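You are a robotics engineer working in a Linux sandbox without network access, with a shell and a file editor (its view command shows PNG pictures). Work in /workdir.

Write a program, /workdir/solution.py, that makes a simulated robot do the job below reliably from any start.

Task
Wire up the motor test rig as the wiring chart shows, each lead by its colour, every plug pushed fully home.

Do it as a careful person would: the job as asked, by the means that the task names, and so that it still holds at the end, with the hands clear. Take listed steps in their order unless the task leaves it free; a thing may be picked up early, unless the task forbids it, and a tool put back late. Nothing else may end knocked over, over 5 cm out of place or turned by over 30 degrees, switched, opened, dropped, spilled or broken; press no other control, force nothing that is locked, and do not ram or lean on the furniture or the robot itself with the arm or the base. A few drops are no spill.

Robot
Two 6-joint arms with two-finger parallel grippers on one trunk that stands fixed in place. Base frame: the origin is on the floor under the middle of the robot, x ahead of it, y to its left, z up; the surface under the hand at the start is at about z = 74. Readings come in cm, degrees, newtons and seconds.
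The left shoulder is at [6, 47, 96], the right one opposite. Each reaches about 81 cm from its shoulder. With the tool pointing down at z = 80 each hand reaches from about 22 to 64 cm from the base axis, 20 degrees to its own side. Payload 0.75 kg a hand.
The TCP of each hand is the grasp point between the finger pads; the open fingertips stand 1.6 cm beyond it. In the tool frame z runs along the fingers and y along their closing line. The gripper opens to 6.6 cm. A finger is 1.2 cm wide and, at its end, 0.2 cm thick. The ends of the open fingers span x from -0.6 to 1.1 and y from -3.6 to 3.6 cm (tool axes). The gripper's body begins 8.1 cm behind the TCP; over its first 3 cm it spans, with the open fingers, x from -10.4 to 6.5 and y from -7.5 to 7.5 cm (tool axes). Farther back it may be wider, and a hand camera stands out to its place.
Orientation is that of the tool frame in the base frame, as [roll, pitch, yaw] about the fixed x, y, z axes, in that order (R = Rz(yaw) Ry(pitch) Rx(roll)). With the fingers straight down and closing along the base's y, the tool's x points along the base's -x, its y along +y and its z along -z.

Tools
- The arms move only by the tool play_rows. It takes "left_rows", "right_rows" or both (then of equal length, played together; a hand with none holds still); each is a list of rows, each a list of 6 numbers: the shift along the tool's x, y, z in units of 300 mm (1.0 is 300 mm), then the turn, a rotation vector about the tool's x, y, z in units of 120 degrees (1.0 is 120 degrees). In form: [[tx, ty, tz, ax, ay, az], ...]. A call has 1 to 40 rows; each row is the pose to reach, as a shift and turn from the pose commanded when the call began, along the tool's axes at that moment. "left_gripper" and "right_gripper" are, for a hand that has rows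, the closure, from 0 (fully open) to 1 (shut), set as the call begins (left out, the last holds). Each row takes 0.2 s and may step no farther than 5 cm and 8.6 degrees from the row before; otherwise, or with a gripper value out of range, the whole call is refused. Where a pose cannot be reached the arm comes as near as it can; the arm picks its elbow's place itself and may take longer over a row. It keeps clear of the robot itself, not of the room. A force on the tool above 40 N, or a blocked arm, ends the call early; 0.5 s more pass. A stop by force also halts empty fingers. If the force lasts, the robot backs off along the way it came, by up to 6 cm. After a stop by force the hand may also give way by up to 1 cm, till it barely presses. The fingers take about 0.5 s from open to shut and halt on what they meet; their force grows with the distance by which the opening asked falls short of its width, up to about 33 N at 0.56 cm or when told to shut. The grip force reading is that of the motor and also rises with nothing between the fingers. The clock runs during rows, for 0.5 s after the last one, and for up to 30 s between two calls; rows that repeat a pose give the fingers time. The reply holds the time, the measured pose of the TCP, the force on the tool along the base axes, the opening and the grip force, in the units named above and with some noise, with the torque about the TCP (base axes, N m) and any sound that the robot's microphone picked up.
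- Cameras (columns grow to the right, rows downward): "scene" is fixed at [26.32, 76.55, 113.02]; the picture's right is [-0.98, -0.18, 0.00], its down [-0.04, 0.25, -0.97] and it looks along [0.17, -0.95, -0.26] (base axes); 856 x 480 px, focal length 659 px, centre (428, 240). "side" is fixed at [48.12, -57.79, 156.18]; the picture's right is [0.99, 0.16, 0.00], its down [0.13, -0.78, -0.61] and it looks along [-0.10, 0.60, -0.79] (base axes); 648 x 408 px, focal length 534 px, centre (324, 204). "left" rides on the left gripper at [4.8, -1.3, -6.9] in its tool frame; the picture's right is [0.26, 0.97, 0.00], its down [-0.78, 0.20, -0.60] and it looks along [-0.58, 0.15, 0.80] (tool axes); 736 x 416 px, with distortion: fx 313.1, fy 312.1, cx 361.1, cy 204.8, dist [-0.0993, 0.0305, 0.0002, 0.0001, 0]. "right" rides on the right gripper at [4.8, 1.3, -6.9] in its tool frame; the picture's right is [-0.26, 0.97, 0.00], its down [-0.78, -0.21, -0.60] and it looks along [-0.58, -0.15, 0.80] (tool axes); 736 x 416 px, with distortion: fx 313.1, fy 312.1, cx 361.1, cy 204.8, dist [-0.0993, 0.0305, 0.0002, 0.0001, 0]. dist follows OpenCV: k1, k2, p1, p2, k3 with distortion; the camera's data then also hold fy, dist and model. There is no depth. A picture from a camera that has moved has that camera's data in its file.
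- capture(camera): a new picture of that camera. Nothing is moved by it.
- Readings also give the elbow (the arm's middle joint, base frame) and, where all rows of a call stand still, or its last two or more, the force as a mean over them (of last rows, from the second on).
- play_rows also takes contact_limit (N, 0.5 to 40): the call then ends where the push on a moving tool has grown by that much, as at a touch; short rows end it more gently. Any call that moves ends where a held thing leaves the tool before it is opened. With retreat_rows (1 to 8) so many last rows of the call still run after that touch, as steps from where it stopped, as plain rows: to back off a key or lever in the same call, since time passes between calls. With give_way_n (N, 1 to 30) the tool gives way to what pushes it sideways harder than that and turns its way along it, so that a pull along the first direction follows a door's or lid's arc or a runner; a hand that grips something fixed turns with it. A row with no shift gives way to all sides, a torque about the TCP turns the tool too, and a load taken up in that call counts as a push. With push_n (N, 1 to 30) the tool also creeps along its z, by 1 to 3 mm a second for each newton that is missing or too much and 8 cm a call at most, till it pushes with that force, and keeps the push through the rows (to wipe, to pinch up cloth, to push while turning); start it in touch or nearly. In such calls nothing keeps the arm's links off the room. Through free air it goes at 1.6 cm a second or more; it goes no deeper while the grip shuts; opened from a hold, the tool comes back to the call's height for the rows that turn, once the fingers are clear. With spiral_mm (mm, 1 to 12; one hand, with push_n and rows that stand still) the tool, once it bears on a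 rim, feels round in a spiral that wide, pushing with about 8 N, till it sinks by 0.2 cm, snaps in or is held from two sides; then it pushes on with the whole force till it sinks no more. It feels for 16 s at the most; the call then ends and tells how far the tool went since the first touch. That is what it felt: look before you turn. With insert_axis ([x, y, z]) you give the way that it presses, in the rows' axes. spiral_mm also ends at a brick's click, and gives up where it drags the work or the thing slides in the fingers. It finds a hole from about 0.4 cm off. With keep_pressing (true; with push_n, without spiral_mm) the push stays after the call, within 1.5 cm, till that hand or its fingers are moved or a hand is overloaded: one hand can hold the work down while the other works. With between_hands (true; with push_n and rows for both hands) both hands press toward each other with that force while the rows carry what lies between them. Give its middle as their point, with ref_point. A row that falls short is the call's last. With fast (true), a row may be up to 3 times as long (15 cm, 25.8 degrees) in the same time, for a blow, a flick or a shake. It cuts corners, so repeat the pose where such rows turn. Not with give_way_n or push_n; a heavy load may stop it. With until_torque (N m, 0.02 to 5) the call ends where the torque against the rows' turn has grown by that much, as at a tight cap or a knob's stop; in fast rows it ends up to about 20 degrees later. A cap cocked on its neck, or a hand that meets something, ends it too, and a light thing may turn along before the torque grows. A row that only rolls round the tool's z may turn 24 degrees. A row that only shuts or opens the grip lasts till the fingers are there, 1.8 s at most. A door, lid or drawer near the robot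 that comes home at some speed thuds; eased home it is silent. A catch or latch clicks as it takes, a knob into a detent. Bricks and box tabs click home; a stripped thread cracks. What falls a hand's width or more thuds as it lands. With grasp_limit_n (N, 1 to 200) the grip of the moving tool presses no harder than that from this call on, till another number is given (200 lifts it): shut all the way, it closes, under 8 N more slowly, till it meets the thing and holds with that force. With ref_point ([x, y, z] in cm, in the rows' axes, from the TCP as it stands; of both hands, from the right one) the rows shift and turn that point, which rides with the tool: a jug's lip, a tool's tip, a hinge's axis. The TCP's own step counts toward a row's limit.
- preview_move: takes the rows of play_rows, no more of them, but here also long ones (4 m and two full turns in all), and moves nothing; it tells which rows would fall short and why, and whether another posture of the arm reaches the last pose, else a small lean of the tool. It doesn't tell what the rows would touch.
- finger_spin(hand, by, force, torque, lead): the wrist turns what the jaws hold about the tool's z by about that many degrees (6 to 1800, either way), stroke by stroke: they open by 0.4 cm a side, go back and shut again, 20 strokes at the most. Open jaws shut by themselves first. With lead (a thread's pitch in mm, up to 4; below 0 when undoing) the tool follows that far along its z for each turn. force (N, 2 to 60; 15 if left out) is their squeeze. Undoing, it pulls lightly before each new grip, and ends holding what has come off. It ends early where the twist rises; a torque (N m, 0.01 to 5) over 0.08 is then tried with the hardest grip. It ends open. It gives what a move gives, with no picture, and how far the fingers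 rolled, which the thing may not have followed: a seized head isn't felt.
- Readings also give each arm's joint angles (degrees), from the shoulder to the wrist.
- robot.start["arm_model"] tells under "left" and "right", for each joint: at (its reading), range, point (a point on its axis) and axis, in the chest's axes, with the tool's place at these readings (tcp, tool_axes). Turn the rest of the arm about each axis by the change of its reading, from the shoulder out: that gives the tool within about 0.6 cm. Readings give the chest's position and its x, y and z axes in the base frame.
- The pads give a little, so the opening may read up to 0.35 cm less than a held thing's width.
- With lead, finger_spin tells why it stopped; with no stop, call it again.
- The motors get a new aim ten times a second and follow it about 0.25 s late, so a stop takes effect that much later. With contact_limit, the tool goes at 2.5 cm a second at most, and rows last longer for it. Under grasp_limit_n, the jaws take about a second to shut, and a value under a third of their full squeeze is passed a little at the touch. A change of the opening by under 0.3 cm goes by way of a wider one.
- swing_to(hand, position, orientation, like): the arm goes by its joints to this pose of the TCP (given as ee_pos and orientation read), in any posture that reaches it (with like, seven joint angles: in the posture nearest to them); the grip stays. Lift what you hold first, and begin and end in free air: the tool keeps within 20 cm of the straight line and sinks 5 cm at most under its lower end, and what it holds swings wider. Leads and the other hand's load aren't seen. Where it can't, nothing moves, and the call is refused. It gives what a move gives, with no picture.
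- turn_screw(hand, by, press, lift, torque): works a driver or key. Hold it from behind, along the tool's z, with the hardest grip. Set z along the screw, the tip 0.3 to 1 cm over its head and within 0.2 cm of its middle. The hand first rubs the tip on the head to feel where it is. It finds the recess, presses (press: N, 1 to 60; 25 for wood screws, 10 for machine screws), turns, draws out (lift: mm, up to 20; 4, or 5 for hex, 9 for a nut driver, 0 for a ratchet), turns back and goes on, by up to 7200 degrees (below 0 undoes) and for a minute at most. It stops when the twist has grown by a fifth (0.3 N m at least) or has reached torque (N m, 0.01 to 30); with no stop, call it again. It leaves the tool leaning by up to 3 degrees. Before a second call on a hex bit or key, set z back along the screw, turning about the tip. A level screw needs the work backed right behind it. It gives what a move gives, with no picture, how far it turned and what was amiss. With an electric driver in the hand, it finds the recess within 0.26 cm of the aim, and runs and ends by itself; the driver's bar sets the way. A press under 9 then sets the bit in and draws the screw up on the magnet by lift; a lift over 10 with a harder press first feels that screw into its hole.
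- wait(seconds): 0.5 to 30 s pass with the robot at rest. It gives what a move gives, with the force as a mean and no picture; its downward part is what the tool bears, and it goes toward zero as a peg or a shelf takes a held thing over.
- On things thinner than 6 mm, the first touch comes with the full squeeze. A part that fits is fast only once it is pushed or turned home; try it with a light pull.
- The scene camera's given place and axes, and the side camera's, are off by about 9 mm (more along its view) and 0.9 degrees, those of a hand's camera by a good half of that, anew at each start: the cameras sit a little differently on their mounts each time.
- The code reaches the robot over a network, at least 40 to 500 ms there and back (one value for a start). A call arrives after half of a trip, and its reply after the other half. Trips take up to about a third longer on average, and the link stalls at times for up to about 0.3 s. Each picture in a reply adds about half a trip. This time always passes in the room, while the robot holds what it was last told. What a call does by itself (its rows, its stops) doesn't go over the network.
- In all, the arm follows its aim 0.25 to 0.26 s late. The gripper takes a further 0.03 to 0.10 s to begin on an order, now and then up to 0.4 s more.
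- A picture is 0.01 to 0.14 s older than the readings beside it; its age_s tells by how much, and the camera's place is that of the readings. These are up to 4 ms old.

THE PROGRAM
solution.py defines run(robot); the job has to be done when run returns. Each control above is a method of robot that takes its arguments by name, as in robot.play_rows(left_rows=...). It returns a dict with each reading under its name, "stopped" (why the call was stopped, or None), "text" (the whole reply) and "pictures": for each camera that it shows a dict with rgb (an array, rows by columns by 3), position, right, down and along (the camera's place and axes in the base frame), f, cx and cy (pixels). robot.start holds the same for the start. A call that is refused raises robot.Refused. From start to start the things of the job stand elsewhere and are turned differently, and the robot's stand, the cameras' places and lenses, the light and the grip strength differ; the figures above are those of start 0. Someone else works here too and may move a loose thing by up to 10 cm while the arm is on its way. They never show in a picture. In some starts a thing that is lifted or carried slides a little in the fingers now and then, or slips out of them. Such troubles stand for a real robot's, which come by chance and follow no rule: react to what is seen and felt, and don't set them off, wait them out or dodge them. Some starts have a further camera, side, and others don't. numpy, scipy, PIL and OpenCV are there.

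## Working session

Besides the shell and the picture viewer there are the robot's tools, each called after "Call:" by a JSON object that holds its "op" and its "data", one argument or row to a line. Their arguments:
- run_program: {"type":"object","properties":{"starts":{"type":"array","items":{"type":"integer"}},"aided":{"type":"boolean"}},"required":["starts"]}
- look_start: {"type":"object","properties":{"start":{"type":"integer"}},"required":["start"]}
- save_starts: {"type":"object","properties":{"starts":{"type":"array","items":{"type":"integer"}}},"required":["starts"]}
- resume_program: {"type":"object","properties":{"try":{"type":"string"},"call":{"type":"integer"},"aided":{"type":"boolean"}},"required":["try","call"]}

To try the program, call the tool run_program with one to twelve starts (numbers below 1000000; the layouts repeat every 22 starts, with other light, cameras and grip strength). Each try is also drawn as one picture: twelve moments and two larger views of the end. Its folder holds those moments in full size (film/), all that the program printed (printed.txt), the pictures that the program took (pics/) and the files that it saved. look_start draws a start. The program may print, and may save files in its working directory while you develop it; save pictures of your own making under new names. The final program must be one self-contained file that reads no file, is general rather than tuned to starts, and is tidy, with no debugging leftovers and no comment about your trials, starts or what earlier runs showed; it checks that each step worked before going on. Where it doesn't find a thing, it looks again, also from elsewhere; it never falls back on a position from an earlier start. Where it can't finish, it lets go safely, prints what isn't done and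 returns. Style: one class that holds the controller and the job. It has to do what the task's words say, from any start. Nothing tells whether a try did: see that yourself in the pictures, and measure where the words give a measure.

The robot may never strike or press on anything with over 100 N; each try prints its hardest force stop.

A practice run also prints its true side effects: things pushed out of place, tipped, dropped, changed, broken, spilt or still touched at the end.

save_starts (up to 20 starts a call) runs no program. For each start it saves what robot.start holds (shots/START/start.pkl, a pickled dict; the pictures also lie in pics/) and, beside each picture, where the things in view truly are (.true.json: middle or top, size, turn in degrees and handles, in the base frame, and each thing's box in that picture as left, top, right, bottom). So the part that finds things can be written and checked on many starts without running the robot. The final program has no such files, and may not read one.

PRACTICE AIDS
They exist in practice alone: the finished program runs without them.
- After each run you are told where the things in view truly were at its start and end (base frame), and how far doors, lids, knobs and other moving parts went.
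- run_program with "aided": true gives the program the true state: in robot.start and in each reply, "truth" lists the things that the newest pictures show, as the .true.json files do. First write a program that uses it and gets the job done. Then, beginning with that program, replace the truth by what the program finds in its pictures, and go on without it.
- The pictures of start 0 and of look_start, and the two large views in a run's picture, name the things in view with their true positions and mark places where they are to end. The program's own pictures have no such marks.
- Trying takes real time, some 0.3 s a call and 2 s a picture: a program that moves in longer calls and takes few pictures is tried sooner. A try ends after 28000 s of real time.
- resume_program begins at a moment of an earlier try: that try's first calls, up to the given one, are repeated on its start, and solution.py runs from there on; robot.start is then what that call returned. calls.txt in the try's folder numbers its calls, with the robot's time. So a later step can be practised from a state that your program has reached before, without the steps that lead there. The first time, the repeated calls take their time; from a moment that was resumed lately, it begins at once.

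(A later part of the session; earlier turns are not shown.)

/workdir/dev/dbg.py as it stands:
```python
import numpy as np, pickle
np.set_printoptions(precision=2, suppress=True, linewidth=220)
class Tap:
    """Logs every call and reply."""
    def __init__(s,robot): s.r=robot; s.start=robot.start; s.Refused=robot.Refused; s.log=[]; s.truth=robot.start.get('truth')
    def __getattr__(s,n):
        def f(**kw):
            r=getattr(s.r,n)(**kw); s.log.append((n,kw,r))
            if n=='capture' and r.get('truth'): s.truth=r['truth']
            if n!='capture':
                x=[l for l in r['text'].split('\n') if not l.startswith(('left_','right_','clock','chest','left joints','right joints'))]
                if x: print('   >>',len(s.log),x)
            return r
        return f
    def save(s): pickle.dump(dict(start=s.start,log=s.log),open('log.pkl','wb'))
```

```bash
cd /workdir; D=$(ls -d runs/*_start* | tail -1); echo $D; sed 's/array//g' $D/printed.txt | cut -c1-200
```

```text
runs/005_start0
go [-10.  18.  12.] err [-0.01 -0.06  0.11] [ 0.32  0.1  -0.18] lag [ 0.09  0.67  0.44  0.56 -0.26 -0.38] F [0.2, -3.8, 5.6] 6.6 0.2
look 2 263 0.99 resid [ 0.   -0.    0.01] [(([-7.3 ,  5.43,  0.6 ]), 90), (([-3.7 ,  5.53,  0.6 ]), 90)]
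go [-10.  20.   8.] err [-0.11 -0.24  0.36] [ 0.63 -0.01 -0.07] lag [ 0.16 -1.17  0.61  0.7  -0.76 -0.42] F [9.6, -10.0, -5.6] 3.21 0.1
look 4 146 0.96 resid [-0.02 -0.02  0.  ] [(([-7.3 ,  5.43,  0.6 ]), 90), (([-3.7 ,  5.53,  0.6 ]), 90)]
go [-8. 14.  8.] err [-0.06 -0.14 -0.05] [-0.09  0.34  0.34] lag [ 0.08  0.42  0.04  0.   -0.24  0.08] F [-8.3, 9.4, 1.6] 3.21 0.0
look 6 332 0.99 resid [ 0.03 -0.03  0.04] [(([-7.3 ,  5.43,  0.6 ]), 90), (([-3.7 ,  5.53,  0.6 ]), 90)]
go [-3.75  6.22  4.28] err [-0.02  0.12 -0.32] [ 0.31 -0.07 -0.07] lag [-0.01  0.24 -0.28  0.5  -0.03 -0.45] F [-17.1, 17.6, 2.5] 3.21 0.1
go [-3.75  6.22  4.28] err [ 0.17 -0.05  0.27] [ 0.1  -0.01  0.1 ] lag [-0.14 -1.35  0.64  0.43 -0.83 -0.42] F [-9.0, 11.0, -3.3] 3.21 0.1
go [-3.75  6.22  4.28] err [ 0.03 -0.04 -0.3 ] [-0.36  0.03 -0.25] lag [-0.03 -1.57  0.46  0.19 -0.17 -0.04] F [15.9, -16.5, -4.1] 3.21 0.1
look 10 193 0.96 resid [0.05 0.06 0.01] [(([-7.3 ,  5.43,  0.6 ]), 90), (([-3.7 ,  5.53,  0.6 ]), 90)]
go [-3.75  6.22  1.78] err [-0.27  0.17 -0.03] [ 0.21  0.37 -0.23] lag [ 0.07  0.69 -0.39  0.06 -0.15  0.26] F [-7.6, 7.4, 4.2] 3.21 0.0
go [-3.75  6.22  1.78] err [-0.01 -0.2  -0.01] [ 0.   -0.17  0.15] lag [ 0.18  0.39  0.15  0.13 -0.24  0.23] F [2.0, -2.2, 3.4] 3.21 0.0
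go [-3.75  6.22  1.78] err [-0.01 -0.07 -0.03] [-0.11  0.03  0.15] lag [ 0.27 -1.27  0.61  0.27 -0.19  0.28] F [12.3, -13.8, -4.7] 3.21 0.1
look 14 148 0.98 resid [-0.    0.   -0.01] [(([-7.3 ,  5.43,  0.6 ]), 90), (([-3.7 ,  5.53,  0.6 ]), 90)]
closed 1.04 32.5
look 16 85 0.93 resid [-0.   -0.01 -0.01] [(([-7.3 ,  5.43,  0.6 ]), 90), (([-3.8 ,  5.53,  0.7 ]), 90)]
hold [-0.15 -0.06  1.09]
go [-3.75  6.22  6.78] err [-0.19  0.22 -1.13] [ 0.79  1.05 -0.24] lag [ 0.25 -2.46  0.55  0.11 -0.56 -0.28] F [-2.7, 1.1, -7.5] 1.03 33.2
look 18 134 0.94 resid [0.06 0.06 0.02] [(([-7.3 ,  5.43,  0.6 ]), 90), (([-3.9 ,  5.93,  4.7 ]), 89)]
go [-3.75 22.04  6.99] err [ 0.14 -0.17  0.76] [ 0.94 -0.32 -0.75] lag [-0.2  -1.54  0.57  0.68 -0.27 -0.39] F [12.2, -13.1, -4.8] 1.04 33.1
look 20 111 0.92 resid [-0.04  0.05 -0.03] [(([-7.3 ,  5.43,  0.6 ]), 90), (([-3.2 , 21.73,  6.8 ]), 91)]
go [ 0.25 30.04  4.99] err [-0.08 -0.04 -0.05] [ 0.31 -0.09  0.29] lag [ 0.27 -1.44  0.23  0.61  0.25  0.09] F [10.5, -11.0, -5.9] 1.04 33.3
go [ 0.25 30.04  4.99] err [-0.19  0.11 -0.12] [ 0.04  0.54 -0.21] lag [ 0.16  0.45 -0.01  0.97  0.23 -0.96] F [-8.6, 5.3, 2.2] 1.04 33.0
look 23 14 0.32 resid [ 0. -0.  0.] [(([-7.3 ,  5.43,  0.6 ]), 90), (([ 0.4 , 30.13,  3.8 ]), 90)]
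go [ 2.25 30.04  4.99] err [-0.18  0.23 -0.08] [-0.07  0.23  0.49] lag [ 0.14  0.69 -0.58  1.08  0.39 -0.53] F [-11.0, 8.4, 2.8] 1.03 32.8
go [ 2.25 30.04  4.99] err [-0.09 -0.   -0.05] [-0.09  0.17  0.23] lag [-0.13  0.67 -0.61  1.19  0.25 -0.78] F [-8.4, 8.2, 3.0] 1.03 32.9
go [ 2.25 30.04  4.99] err [-0.05 -0.01 -0.03] [-0.08  0.07  0.22] lag [ 0.21  0.64 -0.61  1.17  0.14 -0.92] F [-5.0, 3.7, 3.1] 1.03 32.8
go [ 2.25 30.04  4.99] err [ 0.07 -0.04  0.05] [-0.09 -0.2  -0.24] lag [ 0.27  0.59 -0.48  0.8   0.07 -0.32] F [-10.9, 7.5, 3.6] 1.03 33.3
look 28 59 0.89 resid [-0.07  0.06 -0.13] [(([-7.3 ,  5.43,  0.6 ]), 90), (([ 2.6 , 30.03,  3.9 ]), 90)]
go [ 2.85 30.04  4.99] err [0.08 0.01 0.06] [-0.11 -0.12 -0.13] lag [ 0.28  0.65 -0.46  0.59  0.11 -0.05] F [-11.3, 8.8, 1.9] 1.03 33.0
go [ 2.85 30.04  4.99] err [-0.    0.14 -0.09] [-0.17  0.17 -0.21] lag [0.15 0.58 0.21 0.66 0.01 0.01] F [3.0, -4.1, 3.2] 1.03 32.7
go [ 2.85 30.04  4.99] err [-0.08 -0.01 -0.1 ] [-0.07  0.23  0.61] lag [-0.09 -1.54  0.23  1.37 -0.13 -0.7 ] F [6.7, -3.7, -8.0] 1.03 33.2
go [ 2.85 30.04  4.99] err [-0.03  0.07 -0.07] [-0.1   0.14  0.33] lag [ 0.23 -1.59  0.19  1.43 -0.19 -1.11] F [5.3, -5.0, -6.8] 1.03 32.8
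look 33 63 0.9 resid [-0.03  0.07 -0.09] [(([-7.3 ,  5.43,  0.6 ]), 90), (([ 3.3 , 30.03,  4.  ]), 90)]
push 0.0 tip [-0.04  0.11  0.27] lag [ 0.27 -1.07 -0.13  1.23 -0.14 -0.86] F [-4.9, 2.9, -5.4] 1.03
look 35 75 0.87 resid [-0.03  0.07 -0.09] [(([-7.3 ,  5.43,  0.6 ]), 90), (([ 3.7 , 30.13,  4.3 ]), 91)]
push -0.4 tip [0.17 0.12 0.39] lag [ 0.33 -0.58 -0.88  1.05  0.45 -0.33] F [-13.7, 6.3, -2.3] 1.03
look 37 80 0.89 resid [-0.04  0.05 -0.07] [(([-7.3 ,  5.43,  0.6 ]), 90), (([ 3.9 , 30.03,  4.4 ]), 91)]
push -0.8 tip [0.12 0.07 0.53] lag [ 0.68 -0.08 -1.24  1.55 -0.29 -0.19] F [-25.2, 13.2, -0.1] 1.03
look 39 82 0.88 resid [ 0.01  0.04 -0.07] [(([-7.3 ,  5.43,  0.6 ]), 90), (([ 3.9 , 30.03,  4.6 ]), 90)]
push -1.2 tip [0.21 0.02 0.53] lag [ 0.95  0.2  -1.71  1.47 -0.36  0.33] F [-31.2, 15.8, 4.1] 1.03
look 41 83 0.89 resid [-0.02  0.04 -0.06] [(([-7.3 ,  5.43,  0.6 ]), 90), (([ 3.9 , 29.93,  4.6 ]), 90)]
   >> 42 ['stops so far: 1, the hardest at 40 N', 'stopped in row 2 (left hand): the force on the tool passed its limit at 40 N (the readings are from after the stop); the commanded pose is now the me
push -1.6 tip [ 0.14 -0.16  0.35] lag [ 1.37  0.22 -1.82  2.07 -1.01  0.37] F [7.0, -5.4, 0.5] 1.04
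look 43 82 0.89 resid [ 0.01  0.05 -0.06] [(([-7.3 ,  5.43,  0.6 ]), 90), (([ 3.9 , 29.83,  4.5 ]), 91)]
   >> 44 ['stops so far: 1, the hardest at 40 N']
push -2.0 tip [ 0.17 -0.14  0.34] lag [ 1.54  0.71 -2.76  1.91 -0.64  0.55] F [-11.7, 6.0, 0.7] 1.03
look 45 82 0.89 resid [ 0.    0.04 -0.06] [(([-7.3 ,  5.43,  0.6 ]), 90), (([ 3.9 , 29.83,  4.5 ]), 91)]
   >> 46 ['stops so far: 1, the hardest at 40 N']
push -2.4 tip [ 0.2  -0.19  0.38] lag [ 1.77  1.08 -3.2   2.24 -0.95  0.65] F [-22.9, 11.7, 3.3] 1.03
look 47 83 0.88 resid [-0.01  0.06 -0.06] [(([-7.3 ,  5.43,  0.6 ]), 90), (([ 3.9 , 29.73,  4.5 ]), 90)]
   >> 48 ['stops so far: 1, the hardest at 40 N']
push -2.8 tip [ 0.21 -0.32  0.16] lag [ 2.06  1.06 -3.42  2.66 -1.32  0.61] F [-27.8, 13.9, 5.4] 1.03
look 49 78 0.92 resid [-0.01  0.05 -0.05] [(([-7.3 ,  5.43,  0.6 ]), 90), (([ 3.9 , 29.63,  4.3 ]), 90)]
   >> 50 ['stops so far: 1, the hardest at 40 N']
push -3.2 tip [ 0.29 -0.34 -0.16] lag [ 2.25  0.98 -3.86  2.65 -1.23  0.94] F [-35.5, 14.9, 4.8] 1.04
look 51 68 0.87 resid [-0.03  0.05 -0.03] [(([-7.3 ,  5.43,  0.6 ]), 90), (([ 3.9 , 29.63,  4.1 ]), 94)]
   >> 52 ['stops so far: 1, the hardest at 40 N']
   >> 53 ['stops so far: 1, the hardest at 40 N']
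look 54 60 1.0 resid [-0.    0.05 -0.05] [(([-7.3 ,  5.43,  0.6 ]), 90), (([ 2.1 , 28.73,  0.6 ]), 90)]
   >> 55 ['stops so far: 1, the hardest at 40 N']
go [-0.42 29.25  7.85] err [-1.6  -0.44 -0.38] [-0.44  1.77  0.84] lag [ 1.34 -1.   -1.02  1.66 -0.96  0.61] F [12.4, -8.1, -5.9] 3.06 0.0
look 56 103 0.94 resid [ 0.03  0.05 -0.  ] [(([-7.3 ,  5.43,  0.6 ]), 90), (([ 2.1 , 28.73,  0.6 ]), 90)]
```

```bash
cd /workdir && ls -la . dev runs && cat solution.py && cat dev/p1_geometry.py
```

```text
.:
total 36
drwxr-xr-x  8 agent agent 4096 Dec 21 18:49 .
drwxr-xr-x 22 root  root  4096 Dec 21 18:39 ..
drwxr-xr-x  3 agent agent 4096 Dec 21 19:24 dev
drwxr-xr-x  2 agent agent 4096 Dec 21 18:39 pics
drwxr-xr-x  7 agent agent 4096 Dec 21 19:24 runs
drwxr-xr-x 28 agent agent 4096 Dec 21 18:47 shots
-rw-r--r--  1 agent agent 2438 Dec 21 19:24 solution.py
drwxr-xr-x  3 agent agent 4096 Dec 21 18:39 start0
drwxr-xr-x  2 agent agent 4096 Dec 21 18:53 v

dev:
total 420688
drwxr-xr-x 3 agent agent      4096 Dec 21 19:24 .
drwxr-xr-x 8 agent agent      4096 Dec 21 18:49 ..
drwxr-xr-x 2 agent agent      4096 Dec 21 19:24 __pycache__
-rw-r--r-- 1 agent agent      3763 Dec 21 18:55 ba0.py
-rw-r--r-- 1 agent agent 218780492 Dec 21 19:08 cal1.pkl
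-rw-r--r-- 1 agent agent      1028 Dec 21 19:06 cal1.py
-rw-r--r-- 1 agent agent      1520 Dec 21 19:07 cal2.py
-rw-r--r-- 1 agent agent      2213 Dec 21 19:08 cal3.py
-rw-r--r-- 1 agent agent       774 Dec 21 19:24 dbg.py
-rw-r--r-- 1 agent agent       720 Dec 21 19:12 fin0.py
-rw-r--r-- 1 agent agent      1343 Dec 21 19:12 fin1.py
-rw-r--r-- 1 agent agent      4483 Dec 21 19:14 fin2.py
-rw-r--r-- 1 agent agent       726 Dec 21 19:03 fr.py
-rw-r--r-- 1 agent agent       968 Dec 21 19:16 fr2.py
-rw-r--r-- 1 agent agent       868 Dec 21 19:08 geo.json
-rw-r--r-- 1 agent agent      3360 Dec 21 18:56 kin.py
-rw-r--r-- 1 agent agent       849 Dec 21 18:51 mont.py
-rw-r--r-- 1 agent agent       803 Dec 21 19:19 off1.py
-rw-r--r-- 1 agent agent 211867215 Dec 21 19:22 off2.pkl
-rw-r--r-- 1 agent agent      1403 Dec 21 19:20 off2.py
-rw-r--r-- 1 agent agent      2214 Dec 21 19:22 off3.py
-rw-r--r-- 1 agent agent     16667 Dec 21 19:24 p1_geometry.py
-rw-r--r-- 1 agent agent      9099 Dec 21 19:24 p2_base.py
-rw-r--r-- 1 agent agent       861 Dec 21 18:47 sheet.py
-rw-r--r-- 1 agent agent       764 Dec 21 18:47 t1.py
-rw-r--r-- 1 agent agent      6479 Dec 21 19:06 trk.py

runs:
total 28
drwxr-xr-x 7 agent agent 4096 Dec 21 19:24 .
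drwxr-xr-x 8 agent agent 4096 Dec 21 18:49 ..
drwxr-xr-x 4 agent agent 4096 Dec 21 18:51 003_start0
drwxr-xr-x 4 agent agent 4096 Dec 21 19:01 004_start0
drwxr-xr-x 4 agent agent 4096 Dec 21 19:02 004_start2
drwxr-xr-x 4 agent agent 4096 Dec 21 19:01 004_start9
drwxr-xr-x 4 agent agent 4096 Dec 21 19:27 005_start0
import sys; sys.path.insert(0,'/workdir/dev')
from p2_base import *
from dbg import Tap
def run(robot):
    robot=Tap(robot)
    try: job(robot)
    finally: robot.save()
def job(robot):
    b=Base(robot); t=[x for x in robot.start['truth'] if 'rig' in x['name']][0]
    G=frame(turn(2,t['yaw']+90),t['centre'][:2]+[75.4]); b.rig_guess=G; h='left'
    b.learn_mount(make_view(robot.start['pictures'][h]),h)
    def go(T,n=1,**kw):
        for i in range(n):
            b.move(h,[b.joints_for(h,T)],**kw); e=pose_to_twist(inv(T)@b.tool(h))
            print('go',T[:3,3],'err',b.tool(h)[:3,3]-T[:3,3],np.degrees(e[3:]),'lag',b.command[h]-b.joints(h),'F',b.reading[h+'_wrist_force'],b.opening(h),b.reading[h+'_gripper_force'])
            if norm(e[:3])<.06: break
    def look(**k):
        v=b.look(h,**k); print('look',len(robot.log),v.fit.matched,round(v.fit.share,2),'resid',b.tool(h)[:3,3]-carry(inv(b.residual[h]),b.tool(h)[:3,3]),[(carry(inv(G),np.array(x['centre']))+[0,.23,0],x.get('tilt')) for x in robot.truth if x['name']=='black plug'])
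    go(frame(tool_rotation(0,25),(-10,18,12))); look()
    go(frame(tool_rotation(-30,25,-20),(-10,20,8)),opening=3.2); look(fingers=True)
    go(frame(tool_rotation(-70,25),(-8,14,8))); look()
    th=25; plug=frame(turn(2,-90),(-3.75,6.0,.6))
    R=tool_rotation(0,th); low=R@FINGER_END[1]; mid=R@np.array([.39,0,1.0])
    hold=frame(R,(-.15-mid[0],0,-.6+.12-low[2]))
    T=plug@hold
    go(shift(z=2.5)@T,3); look()
    go(T,3,pace=.8); look()
    b.play(h,[b.command[h]]*5,opening=0); print('closed',b.opening(h),b.reading[h+'_gripper_force']); look()
    hold=inv(plug)@b.tool(h); print('hold',hold[:3,3])
    go(shift(z=5)@T,pace=1); look()
    S=lambda gap: shift(FACE_X-PIN_END-gap,SOCKETS['supply -'],SOCKET_Z)@hold
    go(shift(-4,-8,2)@S(3),pace=2); look()
    go(S(3),2); look()
    go(S(1),4,pace=.5); look()
    go(S(.4),4,pace=.5); look()
    keep=b.lag[h].copy(); q0=b.joints(h); c0=b.command[h].copy(); qa=b.joints_for(h,S(.4))
    for g in np.arange(0,-3.3,-.4):
        b.play(h,[c0+b.joints_for(h,S(g))-qa]*2)
        print('push',round(g,1),'tip',carry(b.tool(h)@inv(hold),np.array([PIN_END,0,0]))-(FACE_X,SOCKETS['supply -'],SOCKET_Z),'lag',b.command[h]-b.joints(h),'F',b.reading[h+'_wrist_force'],b.opening(h)); look()
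    b.play(h,[b.joints(h)]*2); b.play(h,[b.command[h]]*4,opening=3); look()
    go(shift(-2,0,4)@b.tool(h)); look(); robot.capture(camera='scene')
"""Wire up the motor test rig as its wiring chart shows.

Lengths are in cm and joint angles in degrees. The rig frame has its origin in the middle of the
board's top, x toward the instruments, y to the left and z up. A plug's frame has its origin in
the middle of the barrel and x along the pin.
"""
from itertools import product
from types import SimpleNamespace

import cv2
import numpy as np
from numpy.linalg import inv, norm
from scipy.optimize import linear_sum_assignment
from scipy.spatial.transform import Rotation

# The rig's dimensions.
FACE_X, SOCKET_Z, SOCKET_R = 6.5, 3.9, 0.84
SOCKETS = {"supply -": 30.1, "supply +": 24.5, "ammeter IN": 13.9, "ammeter OUT": 8.7,
           "motor +": 0.0, "motor -": -4.8, "motor S+": -9.6, "motor S-": -14.4,
           "voltmeter +": -23.6, "voltmeter -": -28.8}
FACES = [(27.3, 7.11, 10.5, True), (11.3, 5.36, 10.5, True),  # middle, half width, top, display
         (-7.2, 9.62, 6.7, False), (-26.2, 5.36, 10.5, True)]
BOARD_FRONT, BOARD_SIDE, BOARD_HEIGHT = -16.5, 37.7, 1.4

# The plug's dimensions, along its x axis.
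BARREL_R, BARREL_HALF, PIN_R, PIN_END, SLEEVE_END = 0.585, 1.3, 0.2, 3.1, -2.1

# The robot's dimensions.
HANDS = ("left", "right")
SIDE = {"left": 1, "right": -1}
SHOULDER = {"left": np.array([6.0, 47.0, 96.0]), "right": np.array([6.0, -47.0, 96.0])}
UPPER_ARM, FOREARM, HAND_LENGTH = 30.594, 30.0, 20.0
FULL_OPENING = 6.6
FINGER_END = np.array([[-0.10, 0, 1.42], [0.88, 0, 1.42], [0.88, 0.18, 1.42], [-0.10, 0.18, 1.42]])
FINGER_ROOT = np.array([[-1.5, 0.38, -2.5], [1.67, 0.38, -2.5], [1.67, 1.91, -2.5], [-1.5, 1.91, -2.5]])


# ---------------------------------------------------------------------------------- geometry

def turn(axis, degrees):
    """Rotation about the x (0), y (1) or z (2) axis; the angle may be an array."""
    angle = np.radians(degrees)
    i, j = (axis + 1) % 3, (axis + 2) % 3
    rot = np.zeros(np.shape(angle) + (3, 3))
    rot[..., axis, axis] = 1
    rot[..., i, i] = rot[..., j, j] = np.cos(angle)
    rot[..., j, i], rot[..., i, j] = np.sin(angle), -np.sin(angle)
    return rot


def frame(rot=np.eye(3), at=(0, 0, 0)):
    pose = np.zeros(np.broadcast_shapes(np.shape(rot)[:-2], np.shape(at)[:-1]) + (4, 4))
    pose[..., :3, :3], pose[..., :3, 3], pose[..., 3, 3] = rot, at, 1
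    return pose


def shift(x=0.0, y=0.0, z=0.0):
    return frame(at=(x, y, z))


def carry(pose, points):
    return points @ pose[:3, :3].T + pose[:3, 3]


def unit(vectors):
    return vectors / (norm(vectors, axis=-1, keepdims=True) + 1e-12)


def twist_to_pose(twist):
    return frame(Rotation.from_rotvec(twist[3:]).as_matrix(), twist[:3])


def pose_to_twist(pose):
    return np.r_[pose[:3, 3], Rotation.from_matrix(pose[:3, :3]).as_rotvec()]


def adjoint(pose):
    """Matrix that takes a twist from the axes of the pose to those of its parent."""
    rot, at = pose[:3, :3], pose[:3, 3]
    return np.block([[rot, np.cross(at, rot.T).T], [np.zeros((3, 3)), rot]])


def spread(cm, degrees):
    """Covariance of a twist with these standard deviations."""
    return np.diag(np.r_[np.ones(3) * cm, np.radians(np.ones(3) * degrees)] ** 2)


def tool_rotation(yaw, pitch, roll=0.0):
    """Fingers down, tipped forward by pitch, rolled about the heading, heading at yaw."""
    return turn(2, yaw) @ turn(0, roll) @ turn(1, -np.asarray(pitch)) @ np.diag([-1.0, 1.0, -1.0])


def forward(hand, joints):
    """Tool pose in the base frame, and the twist that a degree of each joint gives.

    The joints are the arm's heading, the upper arm's dip, the elbow's bend and the wrist's three.
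    """
    upper = turn(2, joints[0]) @ turn(1, joints[1])
    fore = upper @ turn(1, joints[2])
    rolled = fore @ turn(0, joints[3])
    tool = rolled @ turn(1, joints[4]) @ turn(0, joints[5])
    elbow = SHOULDER[hand] + UPPER_ARM * upper[:, 0]
    wrist = elbow + FOREARM * fore[:, 0]
    axes = np.array([[0, 0, 1], upper[:, 1], upper[:, 1], fore[:, 0], rolled[:, 1], tool[:, 0]])
    pivots = np.array([SHOULDER[hand]] * 2 + [elbow] + [wrist] * 3)
    twists = np.radians(np.c_[np.cross(pivots, axes), axes].T)
    return frame(tool @ turn(1, 90), wrist + HAND_LENGTH * tool[:, 0]), twists


def inverse(hand, pose):
    """Joints for one or many tool poses; beyond its reach the arm comes out straight."""
    wrist = pose[..., :3, 3] - HAND_LENGTH * pose[..., :3, 2] - SHOULDER[hand]
    x, y, z = np.moveaxis(wrist, -1, 0)
    cosine = (x * x + y * y + z * z - UPPER_ARM ** 2 - FOREARM ** 2) / (2 * UPPER_ARM * FOREARM)
    bend = np.arccos(np.clip(cosine, -1, 1))
    dip = -np.arctan2(z, np.hypot(x, y)) - np.arctan2(FOREARM * np.sin(bend),
                                                      UPPER_ARM + FOREARM * np.cos(bend))
    heading = np.arctan2(y, x)
    fore = turn(2, np.degrees(heading)) @ turn(1, np.degrees(dip + bend))
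    rest = np.swapaxes(fore, -1, -2) @ pose[..., :3, :3] @ turn(1, -90)
    return np.degrees(np.stack([heading, dip, bend, np.arctan2(rest[..., 1, 0], -rest[..., 2, 0]),
                                np.arccos(np.clip(rest[..., 0, 0], -1, 1)),
                                np.arctan2(rest[..., 0, 1], rest[..., 0, 2])], -1))


def nominal_mount(hand):
    """Pose of a hand's camera in the tool frame, as built."""
    side = SIDE[hand]
    rot = [[0.2559 * side, -0.7758, -0.5768], [0.9667, 0.2053 * side, 0.1528 * side], [0, -0.5967, 0.8025]]
    return frame(Rotation.from_matrix(rot).as_matrix(), (4.775, -1.265 * side, -6.975))


# ------------------------------------------------------------------------------ shape models
# An outline is an array of samples: a point, the edge's direction, and the way to its light side.

def straight_edge(start, end, light, count):
    start, end = np.array(start, float), np.array(end, float)
    return [(start + (end - start) * t, unit(end - start), light)
            for t in (np.arange(count) + 0.5) / count]


def rig_outline():
    samples = []

    def rectangle(left, right, bottom, top, inward):
        across, up = round((left - right) / 0.6), round((top - bottom) / 0.6)
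        for y, sign in ((left, -inward), (right, inward)):
            samples.extend(straight_edge((FACE_X, y, bottom + 0.2), (FACE_X, y, top - 0.2), (0, sign, 0), up))
        for z, sign in ((bottom, inward), (top, -inward)):
            samples.extend(straight_edge((FACE_X, left - 0.2, z), (FACE_X, right + 0.2, z), (0, 0, sign), across))

    for middle, half, top, has_display in FACES:
        rectangle(middle + half, middle - half, SOCKET_Z - 3.64, top, 1)
        if has_display:
            rectangle(middle + half - 0.79, middle + half - 6.42, SOCKET_Z + 3.47, SOCKET_Z + 5.71, 1)
    for y, angle in product(SOCKETS.values(), np.arange(24) * np.pi / 12):
        out = np.array([0, np.cos(angle), np.sin(angle)])
        samples.append(((FACE_X, y, SOCKET_Z) + SOCKET_R * out, (0, -out[2], out[1]), out))
    return np.array(samples, float)


def finger_points(points, opening, side):
    """Points of one finger, given with y outward from its tip, in the tool frame."""
    return (np.asarray(points) + (0, opening / 2, 0)) * (1, side, 1)


def finger_outline(hand, opening):
    samples = []
    for side in (1, -1):
        end, root = finger_points(FINGER_END, opening, side), finger_points(FINGER_ROOT, opening, side)
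        far = side == SIDE[hand]
        samples += straight_edge(end[2], root[2], (1, side, 0), 18)[2:-2]
        if far or opening > 2.8:
            samples += straight_edge(end[0], root[0], (-1, 0, 0), 24)[2:-2]
        if far or opening > 5:
            samples += straight_edge(end[0], end[1], (0, 0, 1), 10)[1:-1]
    return np.array(samples, float)


def finger_solids(opening):
    """Point clouds whose convex hulls cover the fingers: a wedge and a knuckle for each."""
    wedge = FINGER_END + (FINGER_ROOT - FINGER_END) * np.linspace(0, 1.35, 8)[:, None, None]
    angle, out = np.meshgrid(np.linspace(0, 2 * np.pi, 48), np.linspace(0, 1, 6))
    z = -4.99 + 1.53 * np.sin(angle)
    knuckle = np.stack([0.09 + 2.6 * np.cos(angle), 0.6 + 2.2 * out - 0.095 * (1 - out) * (z + 4), z], -1)
    return [finger_points(solid.reshape(-1, 3), opening, side) for side in (1, -1) for solid in (wedge, knuckle)]


def barrel_outline(centres, axes, eye):
    """Silhouettes of plug barrels as seen from the eye: points, directions, outward normals."""
    centres, axes = centres[:, None], axes[:, None]
    sight = unit(centres - eye)
    across = unit(np.cross(axes, sight))
    facing = np.where((axes * sight).sum(-1, keepdims=True) > 0, 1, -1)
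    bulge = np.cross(axes, across) * facing
    steps = np.linspace(-0.85, 0.85, 8)[:, None] * BARREL_HALF
    arc = np.radians(np.linspace(25, 155, 8))[:, None]
    points, directions, outward = [], [], []
    for sign in (1, -1):
        points.append(centres + steps * axes + sign * BARREL_R * across)
        directions.append(np.broadcast_to(axes, points[-1].shape))
        outward.append(np.broadcast_to(sign * across, points[-1].shape))
        radial = np.cos(arc) * across + sign * np.sin(arc) * bulge
        points.append(centres + sign * BARREL_HALF * axes + BARREL_R * radial)
        directions.append(np.cross(axes, radial))
        normal = unit(np.cross(directions[-1], sight))
        outward.append(normal * sign * np.sign((normal * axes).sum(-1, keepdims=True)))
    return [np.concatenate(part, 1) for part in (points, directions, outward)]


def plug_outline(plug_in_camera):
    eye = inv(plug_in_camera)[:3, 3]
    barrel = np.stack(barrel_outline(np.zeros((1, 3)), np.array([[1.0, 0, 0]]), eye), 2)[0]
    return barrel


# ----------------------------------------------------------------------------------- pictures

def make_view(picture):
    colour = cv2.GaussianBlur(picture["rgb"].astype("f4"), (0, 0), 0.6)
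    grey = colour.mean(2)
    return SimpleNamespace(
        colour=colour, grey=grey, signal=grey, ceiling=0.25, hidden=np.zeros(colour.shape[:2], "u1"),
        size=np.array(colour.shape[1::-1]), centre=np.array([picture["cx"], picture["cy"]]),
        focal=np.array([picture["f"], picture.get("fy", picture["f"])]),
        distortion=np.array(picture.get("dist", np.zeros(5)), float))


def project(view, points):
    """Pixels of points that are given in the camera's frame."""
    flat = points[..., :2] / np.maximum(points[..., 2:], 0.3)
    r2 = (flat * flat).sum(-1, keepdims=True)
    flat = flat * (1 + view.distortion[0] * r2 + view.distortion[1] * r2 * r2)
    return np.clip(flat * view.focal + view.centre, -3000, 3000)


def sight_line(view, pixel):
    """Direction, in the camera's frame, in which a pixel looks."""
    distorted = flat = (np.asarray(pixel) - view.centre) / view.focal
    for _ in range(8):
        r2 = flat @ flat
        flat = distorted / (1 + view.distortion[0] * r2 + view.distortion[1] * r2 * r2)
    return unit(np.r_[flat, 1])


def sample(image, pixels, outside=0, method=cv2.INTER_LINEAR):
    grid = pixels.reshape(len(pixels), -1, 2).astype("f4")
    values = cv2.remap(image, grid[..., 0], grid[..., 1], method, borderValue=outside)
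    return values.reshape(pixels.shape[:-1] + image.shape[2:])


def visible(view, pixels):
    inside = ((pixels > 1) & (pixels < view.size - 2)).all(-1)
    return inside & (sample(view.hidden, pixels, 1, cv2.INTER_NEAREST) == 0)


def cover(view, solids, margin):
    """Mask of the convex solids, which are point clouds in the camera's frame."""
    mask = np.zeros_like(view.hidden)
    for points in solids:
        points = points[points[:, 2] > 0.3]
        if len(points) > 2:
            cv2.fillConvexPoly(mask, cv2.convexHull((project(view, points) * 16).astype("i4")), 1, shift=4)
    return cv2.dilate(mask, cv2.getStructuringElement(cv2.MORPH_ELLIPSE, (2 * margin + 1,) * 2))


def project_outline(view, pose, outline):
    """Pixels and normals of an outline at a pose in the camera, and which samples are usable."""
    points = carry(pose, outline[:, 0])
    pixels = project(view, points)
    along, light = (project(view, points + 0.02 * outline[:, k] @ pose[:3, :3].T) - pixels for k in (1, 2))
    normals = unit(along)[:, ::-1] * (-1, 1)
    width = (light * normals).sum(1) / 0.02
    usable = (points[:, 2] > 2) & (norm(points[:, :2], axis=1) < 1.8 * points[:, 2]) & (np.abs(width) > 2.5)
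    return pixels, normals * np.sign(width)[:, None], usable


def edge_slopes(view, pose, points, normals):
    """How far each edge sample moves along its normal with a twist of the object."""
    placed = carry(pose, points)
    steps = project(view, placed[:, None] + 0.01 * pose[:3, :3].T) - project(view, placed)[:, None]
    slopes = (steps * normals[:, None]).sum(2) / 0.01
    return np.c_[slopes, np.cross(points, slopes)]


def find_edges(view, pixels, normals, reach):
    """Distance along each normal to the best edge within reach, and whether there is one."""
    steps = np.arange(-reach - 2, reach + 2.01, 0.5)
    sideways = normals[:, None, None, ::-1] * (-1, 1) * np.array([-1.2, 0, 1.2])[:, None]
    grid = pixels[:, None, None] + normals[:, None, None] * steps[:, None, None] + sideways
    grey = sample(view.grey, grid).mean(2)
    slope = np.gradient(sample(view.signal, grid).mean(2), axis=1)
    free = visible(view, grid).all(2)
    inner, contrast = slope[:, 4:-4], 2 * slope[:, 4:-4] / (grey[:, 4:-4] + 20)
    peak = (inner >= slope[:, 3:-5]) & (inner > slope[:, 5:-3]) & (contrast > 0.03)
    peak &= free[:, 2:-6] & free[:, 4:-4] & free[:, 6:-2]
    score = peak * np.minimum(contrast, view.ceiling) * np.exp(-0.5 * (steps[4:-4] / reach) ** 2)
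    best = score.argmax(1) + 4
    before, top, after = (slope[np.arange(len(best)), best + k] for k in (-1, 0, 1))
    fraction = 0.25 * (before - after) / np.minimum(before - 2 * top + after, -1e-6)
    return steps[best] + fraction, score.max(1) > 0


def fit_outline(view, outline, prior, covariance, reaches, start=None):
    """Pose of an object in the camera that lays its outline on the picture's edges.

    The outline may be a function of the pose. Twists are taken in the object's own axes.
    """
    pose, stiffness = prior if start is None else start, inv(covariance)
    for reach in reaches:
        samples = outline(pose) if callable(outline) else outline
        pixels, normals, usable = project_outline(view, pose, samples)
        seen = np.flatnonzero(usable & visible(view, pixels))
        if len(seen) < 4:
            return SimpleNamespace(pose=prior, information=np.zeros((6, 6)), matched=0, share=0.0)
        errors, found = find_edges(view, pixels[seen], normals[seen], reach)
        used, errors = seen[found], errors[found]
        slopes = edge_slopes(view, pose, samples[used, 0], normals[used])
        pull, step, scale = stiffness @ pose_to_twist(inv(pose) @ prior), np.zeros(6), reach / 4
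        for _ in range(6):
            weights = (1 + ((errors - slopes @ step) / scale) ** 2) ** -2 / (1.5 * scale) ** 2
            information = slopes.T @ (slopes * weights[:, None])
            step = np.linalg.solve(stiffness + information, pull + slopes.T @ (weights * errors))
        pose = pose @ twist_to_pose(step)
    matched = int((np.abs(errors - slopes @ step) < 0.8).sum())
    return SimpleNamespace(pose=pose, information=information, matched=matched, share=matched / len(seen))


def slide_outline(view, outline, poses, reach):
    """Slide the outline over the picture from each pose; the best places, as poses, first."""
    reach = int(reach)
    slopes = [np.clip(cv2.Sobel(np.log(view.grey + 20), -1, k, 1 - k) / 8, -0.15, 0.15) for k in (1, 0)]
    slopes = [np.pad(cv2.GaussianBlur(s * (view.hidden == 0), (0, 0), 1.5), 2 * reach) for s in slopes]
    places = []
    for pose in poses:
        pixels, normals, usable = project_outline(view, pose, outline)
        usable &= ((pixels > 1 - reach) & (pixels < view.size + reach - 1)).all(1)
        if not usable.any():
            continue
        score = np.zeros((2 * reach + 1,) * 2, "f4")
        for (x, y), (nx, ny) in zip(np.round(pixels[usable]).astype(int) + reach, normals[usable].astype("f4")):
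            window = np.s_[y:y + 2 * reach + 1, x:x + 2 * reach + 1]
            score += nx * slopes[0][window] + ny * slopes[1][window]
        y, x = np.unravel_index(score.argmax(), score.shape)
        middle = np.clip(pixels[usable].mean(0), 0.2 * view.size, 0.8 * view.size)
        swing = np.cross(sight_line(view, middle), sight_line(view, middle + (x - reach, y - reach)))
        places.append((score.max(), twist_to_pose(np.r_[0, 0, 0, swing]) @ pose))
    return [pose for _, pose in sorted(places, key=lambda place: -place[0])]


RIG_OUTLINE = rig_outline()
```

```bash
cd /workdir && cat dev/p2_base.py dev/dbg.py dev/mont.py
```

```text
from p1_geometry import *

# What each joint trails its command by while it moves up and down, and its play in the gears.
LAG_UP = np.array([0.15, 0.50, 0.45, 0.25, 0.15, 0.25])
LAG_DOWN = np.array([-0.17, -1.50, -0.42, -0.25, -0.42, -0.25])
JOINT_PLAY = np.array([0.04, 0.04, 0.04, 0.12, 0.12, 0.12])
UNKNOWNS = {"rig": np.s_[0:6], ("left", "joints"): np.s_[6:12], ("left", "mount"): np.s_[12:18],
            ("right", "joints"): np.s_[18:24], ("right", "mount"): np.s_[24:30]}
PRIOR_SIGMA = np.r_[4, 4, 1, np.radians([0.05, 0.05, 5]),
                    np.tile(np.r_[1.0, 0.5, 0.5, 2.5, 2.5, 2.5, 0.35, 0.35, 0.55, np.radians([0.4] * 3)], 2)]


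class Base:
    def __init__(self, robot):
        self.robot = robot
        self.reading = robot.start
        self.command = {hand: self.joints(hand) for hand in HANDS}
        self.lag = {hand: np.array([LAG_DOWN, LAG_UP]) for hand in HANDS}
        self.rig_guess = None
        self.errors = np.zeros(len(PRIOR_SIGMA))
        self.covariance = np.diag(PRIOR_SIGMA ** 2)
        self.sightings = []
        self.residual = {hand: np.eye(4) for hand in HANDS}

    # ------------------------------------------------------------------------- calibration

    def joints(self, hand):
        rot = Rotation.from_euler("xyz", self.reading[f"{hand}_orientation"], degrees=True).as_matrix()
        return inverse(hand, frame(rot, self.reading[f"{hand}_ee_pos"]))

    def opening(self, hand):
        return self.reading[f"{hand}_grip_width"]

    def rig(self):
        return self.rig_guess @ twist_to_pose(self.errors[UNKNOWNS["rig"]])

    def mount(self, hand):
        return nominal_mount(hand) @ twist_to_pose(self.errors[UNKNOWNS[hand, "mount"]])

    def predict(self, hand, joints):
        """Pose of the rig (of the fingers, without joints) in a hand's camera.

        Also gives its slopes against the unknowns and the scatter of single pictures.
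        """
        slopes = np.zeros((6, len(self.errors)))
        if joints is None:
            slopes[:, UNKNOWNS[hand, "mount"]] = -adjoint(self.mount(hand))
            return inv(self.mount(hand)), slopes, spread(0.02, 0.15)
        tool, twists = forward(hand, joints + self.errors[UNKNOWNS[hand, "joints"]])
        to_rig = inv(self.rig())
        camera = to_rig @ tool @ self.mount(hand)
        twists, at_tool = adjoint(to_rig) @ twists, adjoint(to_rig @ tool)
        slopes[:, UNKNOWNS["rig"]] = np.eye(6)
        slopes[:, UNKNOWNS[hand, "joints"]] = -twists
        slopes[:, UNKNOWNS[hand, "mount"]] = -adjoint(camera)
        scatter = twists * JOINT_PLAY ** 2 @ twists.T + at_tool @ spread(0.04, 0.08) @ at_tool.T
        return inv(camera), slopes, scatter

    def calibrate(self):
        """Fit the rig's place, the joints' offsets and the cameras' mounts to all sightings."""
        for tolerance in (200, 40, 20):
            normal, pull = np.diag(PRIOR_SIGMA ** -2), -self.errors / PRIOR_SIGMA ** 2
            for hand, joints, fit in self.sightings:
                pose, slopes, scatter = self.predict(hand, joints)
                weight = np.linalg.solve(np.eye(6) + fit.information @ scatter, fit.information)
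                misfit = pose_to_twist(inv(pose) @ fit.pose)
                if fit is not self.sightings[-1][2] or tolerance < 200:
                    weight = weight / (1 + misfit @ weight @ misfit / tolerance)
                normal = normal + slopes.T @ weight @ slopes
                pull = pull + slopes.T @ weight @ misfit
            self.covariance = inv(normal)
            self.errors = self.errors + self.covariance @ pull

    def match(self, view, hand, joints, outline, looseness=1.0):
        """Fit an outline near where it is expected, searching as widely as the doubt asks."""
        prior, slopes, scatter = self.predict(hand, joints)
        doubt = looseness * (slopes @ self.covariance @ slopes.T + scatter)
        pixels, normals, usable = project_outline(view, prior, outline)
        usable &= visible(view, pixels)
        if usable.sum() < 8:
            return SimpleNamespace(pose=prior, information=np.zeros((6, 6)), matched=0, share=0.0)
        slopes = edge_slopes(view, prior, outline[usable, 0], normals[usable])
        sigma = np.sqrt(np.percentile((slopes @ doubt * slopes).sum(1), 80))
        starts = [prior]
        if sigma > 2.5:
            random = np.random.default_rng(0)
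            draws = random.multivariate_normal(np.zeros(6), doubt, int(min(sigma, 24)))
            poses = [prior] + [prior @ twist_to_pose(draw) for draw in draws]
            starts += slide_outline(view, outline, poses, min(3 * sigma + 4, 60))[:3]
        reaches = (10, 8, 6, 4, 3, 2, 2) if sigma > 2.5 else (6, 4, 3, 2, 2)
        fits = [fit_outline(view, outline, prior, doubt, reaches, start) for start in starts]
        return max(fits, key=lambda fit: fit.matched)

    def hide_fingers(self, view, hand):
        solids = [carry(inv(self.mount(hand)), solid) for solid in finger_solids(self.opening(hand))]
        view.hidden = cover(view, solids, 2)

    def learn_mount(self, view, hand):
        fit = self.match(view, hand, None, finger_outline(hand, self.opening(hand)))
        if fit.share > 0.7:
            self.sightings.append((hand, None, fit))
            self.calibrate()
        return fit

    def learn_pose(self, view, hand):
        """Place the camera against the rig's edges; sets view.rig, the rig's pose in the camera."""
        joints = self.joints(hand)
        fit = self.match(view, hand, joints, RIG_OUTLINE)
        view.placed = fit.matched >= 25 and fit.share > 0.5
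        if view.placed:
            self.sightings.append((hand, joints, fit))
            self.calibrate()
        expected = self.predict(hand, joints)[0]
        view.rig = fit.pose if view.placed else expected
        view.fit = fit
        self.residual[hand] = inv(view.rig) @ expected

    def tool(self, hand):
        """Where the tool truly is, in the rig frame."""
        return self.residual[hand] @ inv(self.predict(hand, self.joints(hand))[0]) @ inv(self.mount(hand))

    def joints_for(self, hand, tool):
        """Joint readings at which the tool truly is at a pose in the rig frame."""
        return inverse(hand, self.rig() @ inv(self.residual[hand]) @ tool) - self.errors[UNKNOWNS[hand, "joints"]]

    # ------------------------------------------------------------------------------ motion

    def rows(self, hand, commands):
        origin = inv(forward(hand, self.command[hand])[0])
        twists = [pose_to_twist(origin @ forward(hand, joints)[0]) for joints in commands]
        return [(twist / np.r_[[30.0] * 3, [np.radians(120)] * 3]).tolist() for twist in twists]

    def paced(self, hand, path, pace):
        """Joint waypoints cut into steps of at most pace cm and a like turn."""
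        steps = []
        for start, end in zip(path, path[1:]):
            poses = [forward(hand, start + (end - start) * t)[0] for t in np.linspace(0, 1, 7)]
            twists = np.array([pose_to_twist(inv(a) @ b) for a, b in zip(poses, poses[1:])])
            size = max(norm(twists[:, :3], axis=1).max() / pace,
                       np.degrees(norm(twists[:, 3:], axis=1).max()) / min(3 * pace, 7.5))
            count = max(int(np.ceil(6 * size)), 1)
            steps += [start + (end - start) * (k + 1) / count for k in range(count)]
        return steps

    def lead(self, hand, steps):
        """Commands that make the joints, which trail by their friction, pass through the steps."""
        at = self.joints(hand)
        lag, commands = self.command[hand] - at, []
        for joints in steps:
            moving = np.abs(joints - at) > 0.04
            wanted = np.where(joints > at, np.maximum(self.lag[hand][1], lag), np.minimum(self.lag[hand][0], lag))
            lag, at = np.where(moving, wanted, lag), np.where(moving, joints, at)
            commands.append(joints + lag)
        return commands

    def play(self, hand, commands, opening=None, **options):
        if opening is not None:
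            options[f"{hand}_gripper"] = float(np.clip(1 - opening / FULL_OPENING, 0, 1))
        self.reading = self.robot.play_rows(**{f"{hand}_rows": self.rows(hand, commands)}, **options)
        self.command[hand] = commands[-1]

    def move(self, hand, path, pace=2.5, **options):
        start = self.joints(hand)
        steps = self.paced(hand, [start] + list(path), pace)
        commands = self.lead(hand, steps)
        self.play(hand, commands + commands[-1:], **options)
        last = steps[-1] - (steps[-3] if len(steps) > 2 else start)
        lag = self.command[hand] - self.joints(hand)
        for joint in np.flatnonzero((np.abs(last) > 0.04) & ((self.joints(hand) - start) * np.sign(last) > 0.06)):
            self.lag[hand][int(last[joint] > 0), joint] = lag[joint]

    def look(self, hand, fingers=False):
        view = make_view(self.robot.capture(camera=hand)["pictures"][hand])
        if fingers:
            self.learn_mount(view, hand)
        self.hide_fingers(view, hand)
        self.learn_pose(view, hand)
        return view
import numpy as np, pickle
np.set_printoptions(precision=2, suppress=True, linewidth=220)
class Tap:
    """Logs every call and reply."""
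    def __init__(s,robot): s.r=robot; s.start=robot.start; s.Refused=robot.Refused; s.log=[]; s.truth=robot.start.get('truth')
    def __getattr__(s,n):
        def f(**kw):
            r=getattr(s.r,n)(**kw); s.log.append((n,kw,r))
            if n=='capture' and r.get('truth'): s.truth=r['truth']
            if n!='capture':
                x=[l for l in r['text'].split('\n') if not l.startswith(('left_','right_','clock','chest','left joints','right joints'))]
                if x: print('   >>',len(s.log),x)
            return r
        return f
    def save(s): pickle.dump(dict(start=s.start,log=s.log),open('log.pkl','wb'))
import sys, cv2, numpy as np, glob, os
def mont(ims, cols=2, scale=1.0):
    h=max(i.shape[0] for i in ims); w=max(i.shape[1] for i in ims)
    ims=[cv2.copyMakeBorder(i,0,h-i.shape[0],0,w-i.shape[1],cv2.BORDER_CONSTANT) for i in ims]
    while len(ims)%cols: ims.append(np.zeros_like(ims[0]))
    m=np.vstack([np.hstack(ims[j:j+cols]) for j in range(0,len(ims),cols)])
    return cv2.resize(m,None,fx=scale,fy=scale,interpolation=cv2.INTER_AREA if scale<1 else cv2.INTER_CUBIC) if scale!=1 else m
if __name__=='__main__':
    out,cols,scale=sys.argv[1],int(sys.argv[2]),float(sys.argv[3])
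    ims=[]
    for f in sys.argv[4:]:
        im=cv2.imread(f)
        if 'left' in f or 'right' in f: im=im[::-1,::-1].copy()
        cv2.putText(im,os.path.basename(f)[:-4],(5,20),0,0.6,(0,0,255),2); ims.append(im)
    cv2.imwrite(out,mont(ims,cols,scale))
```

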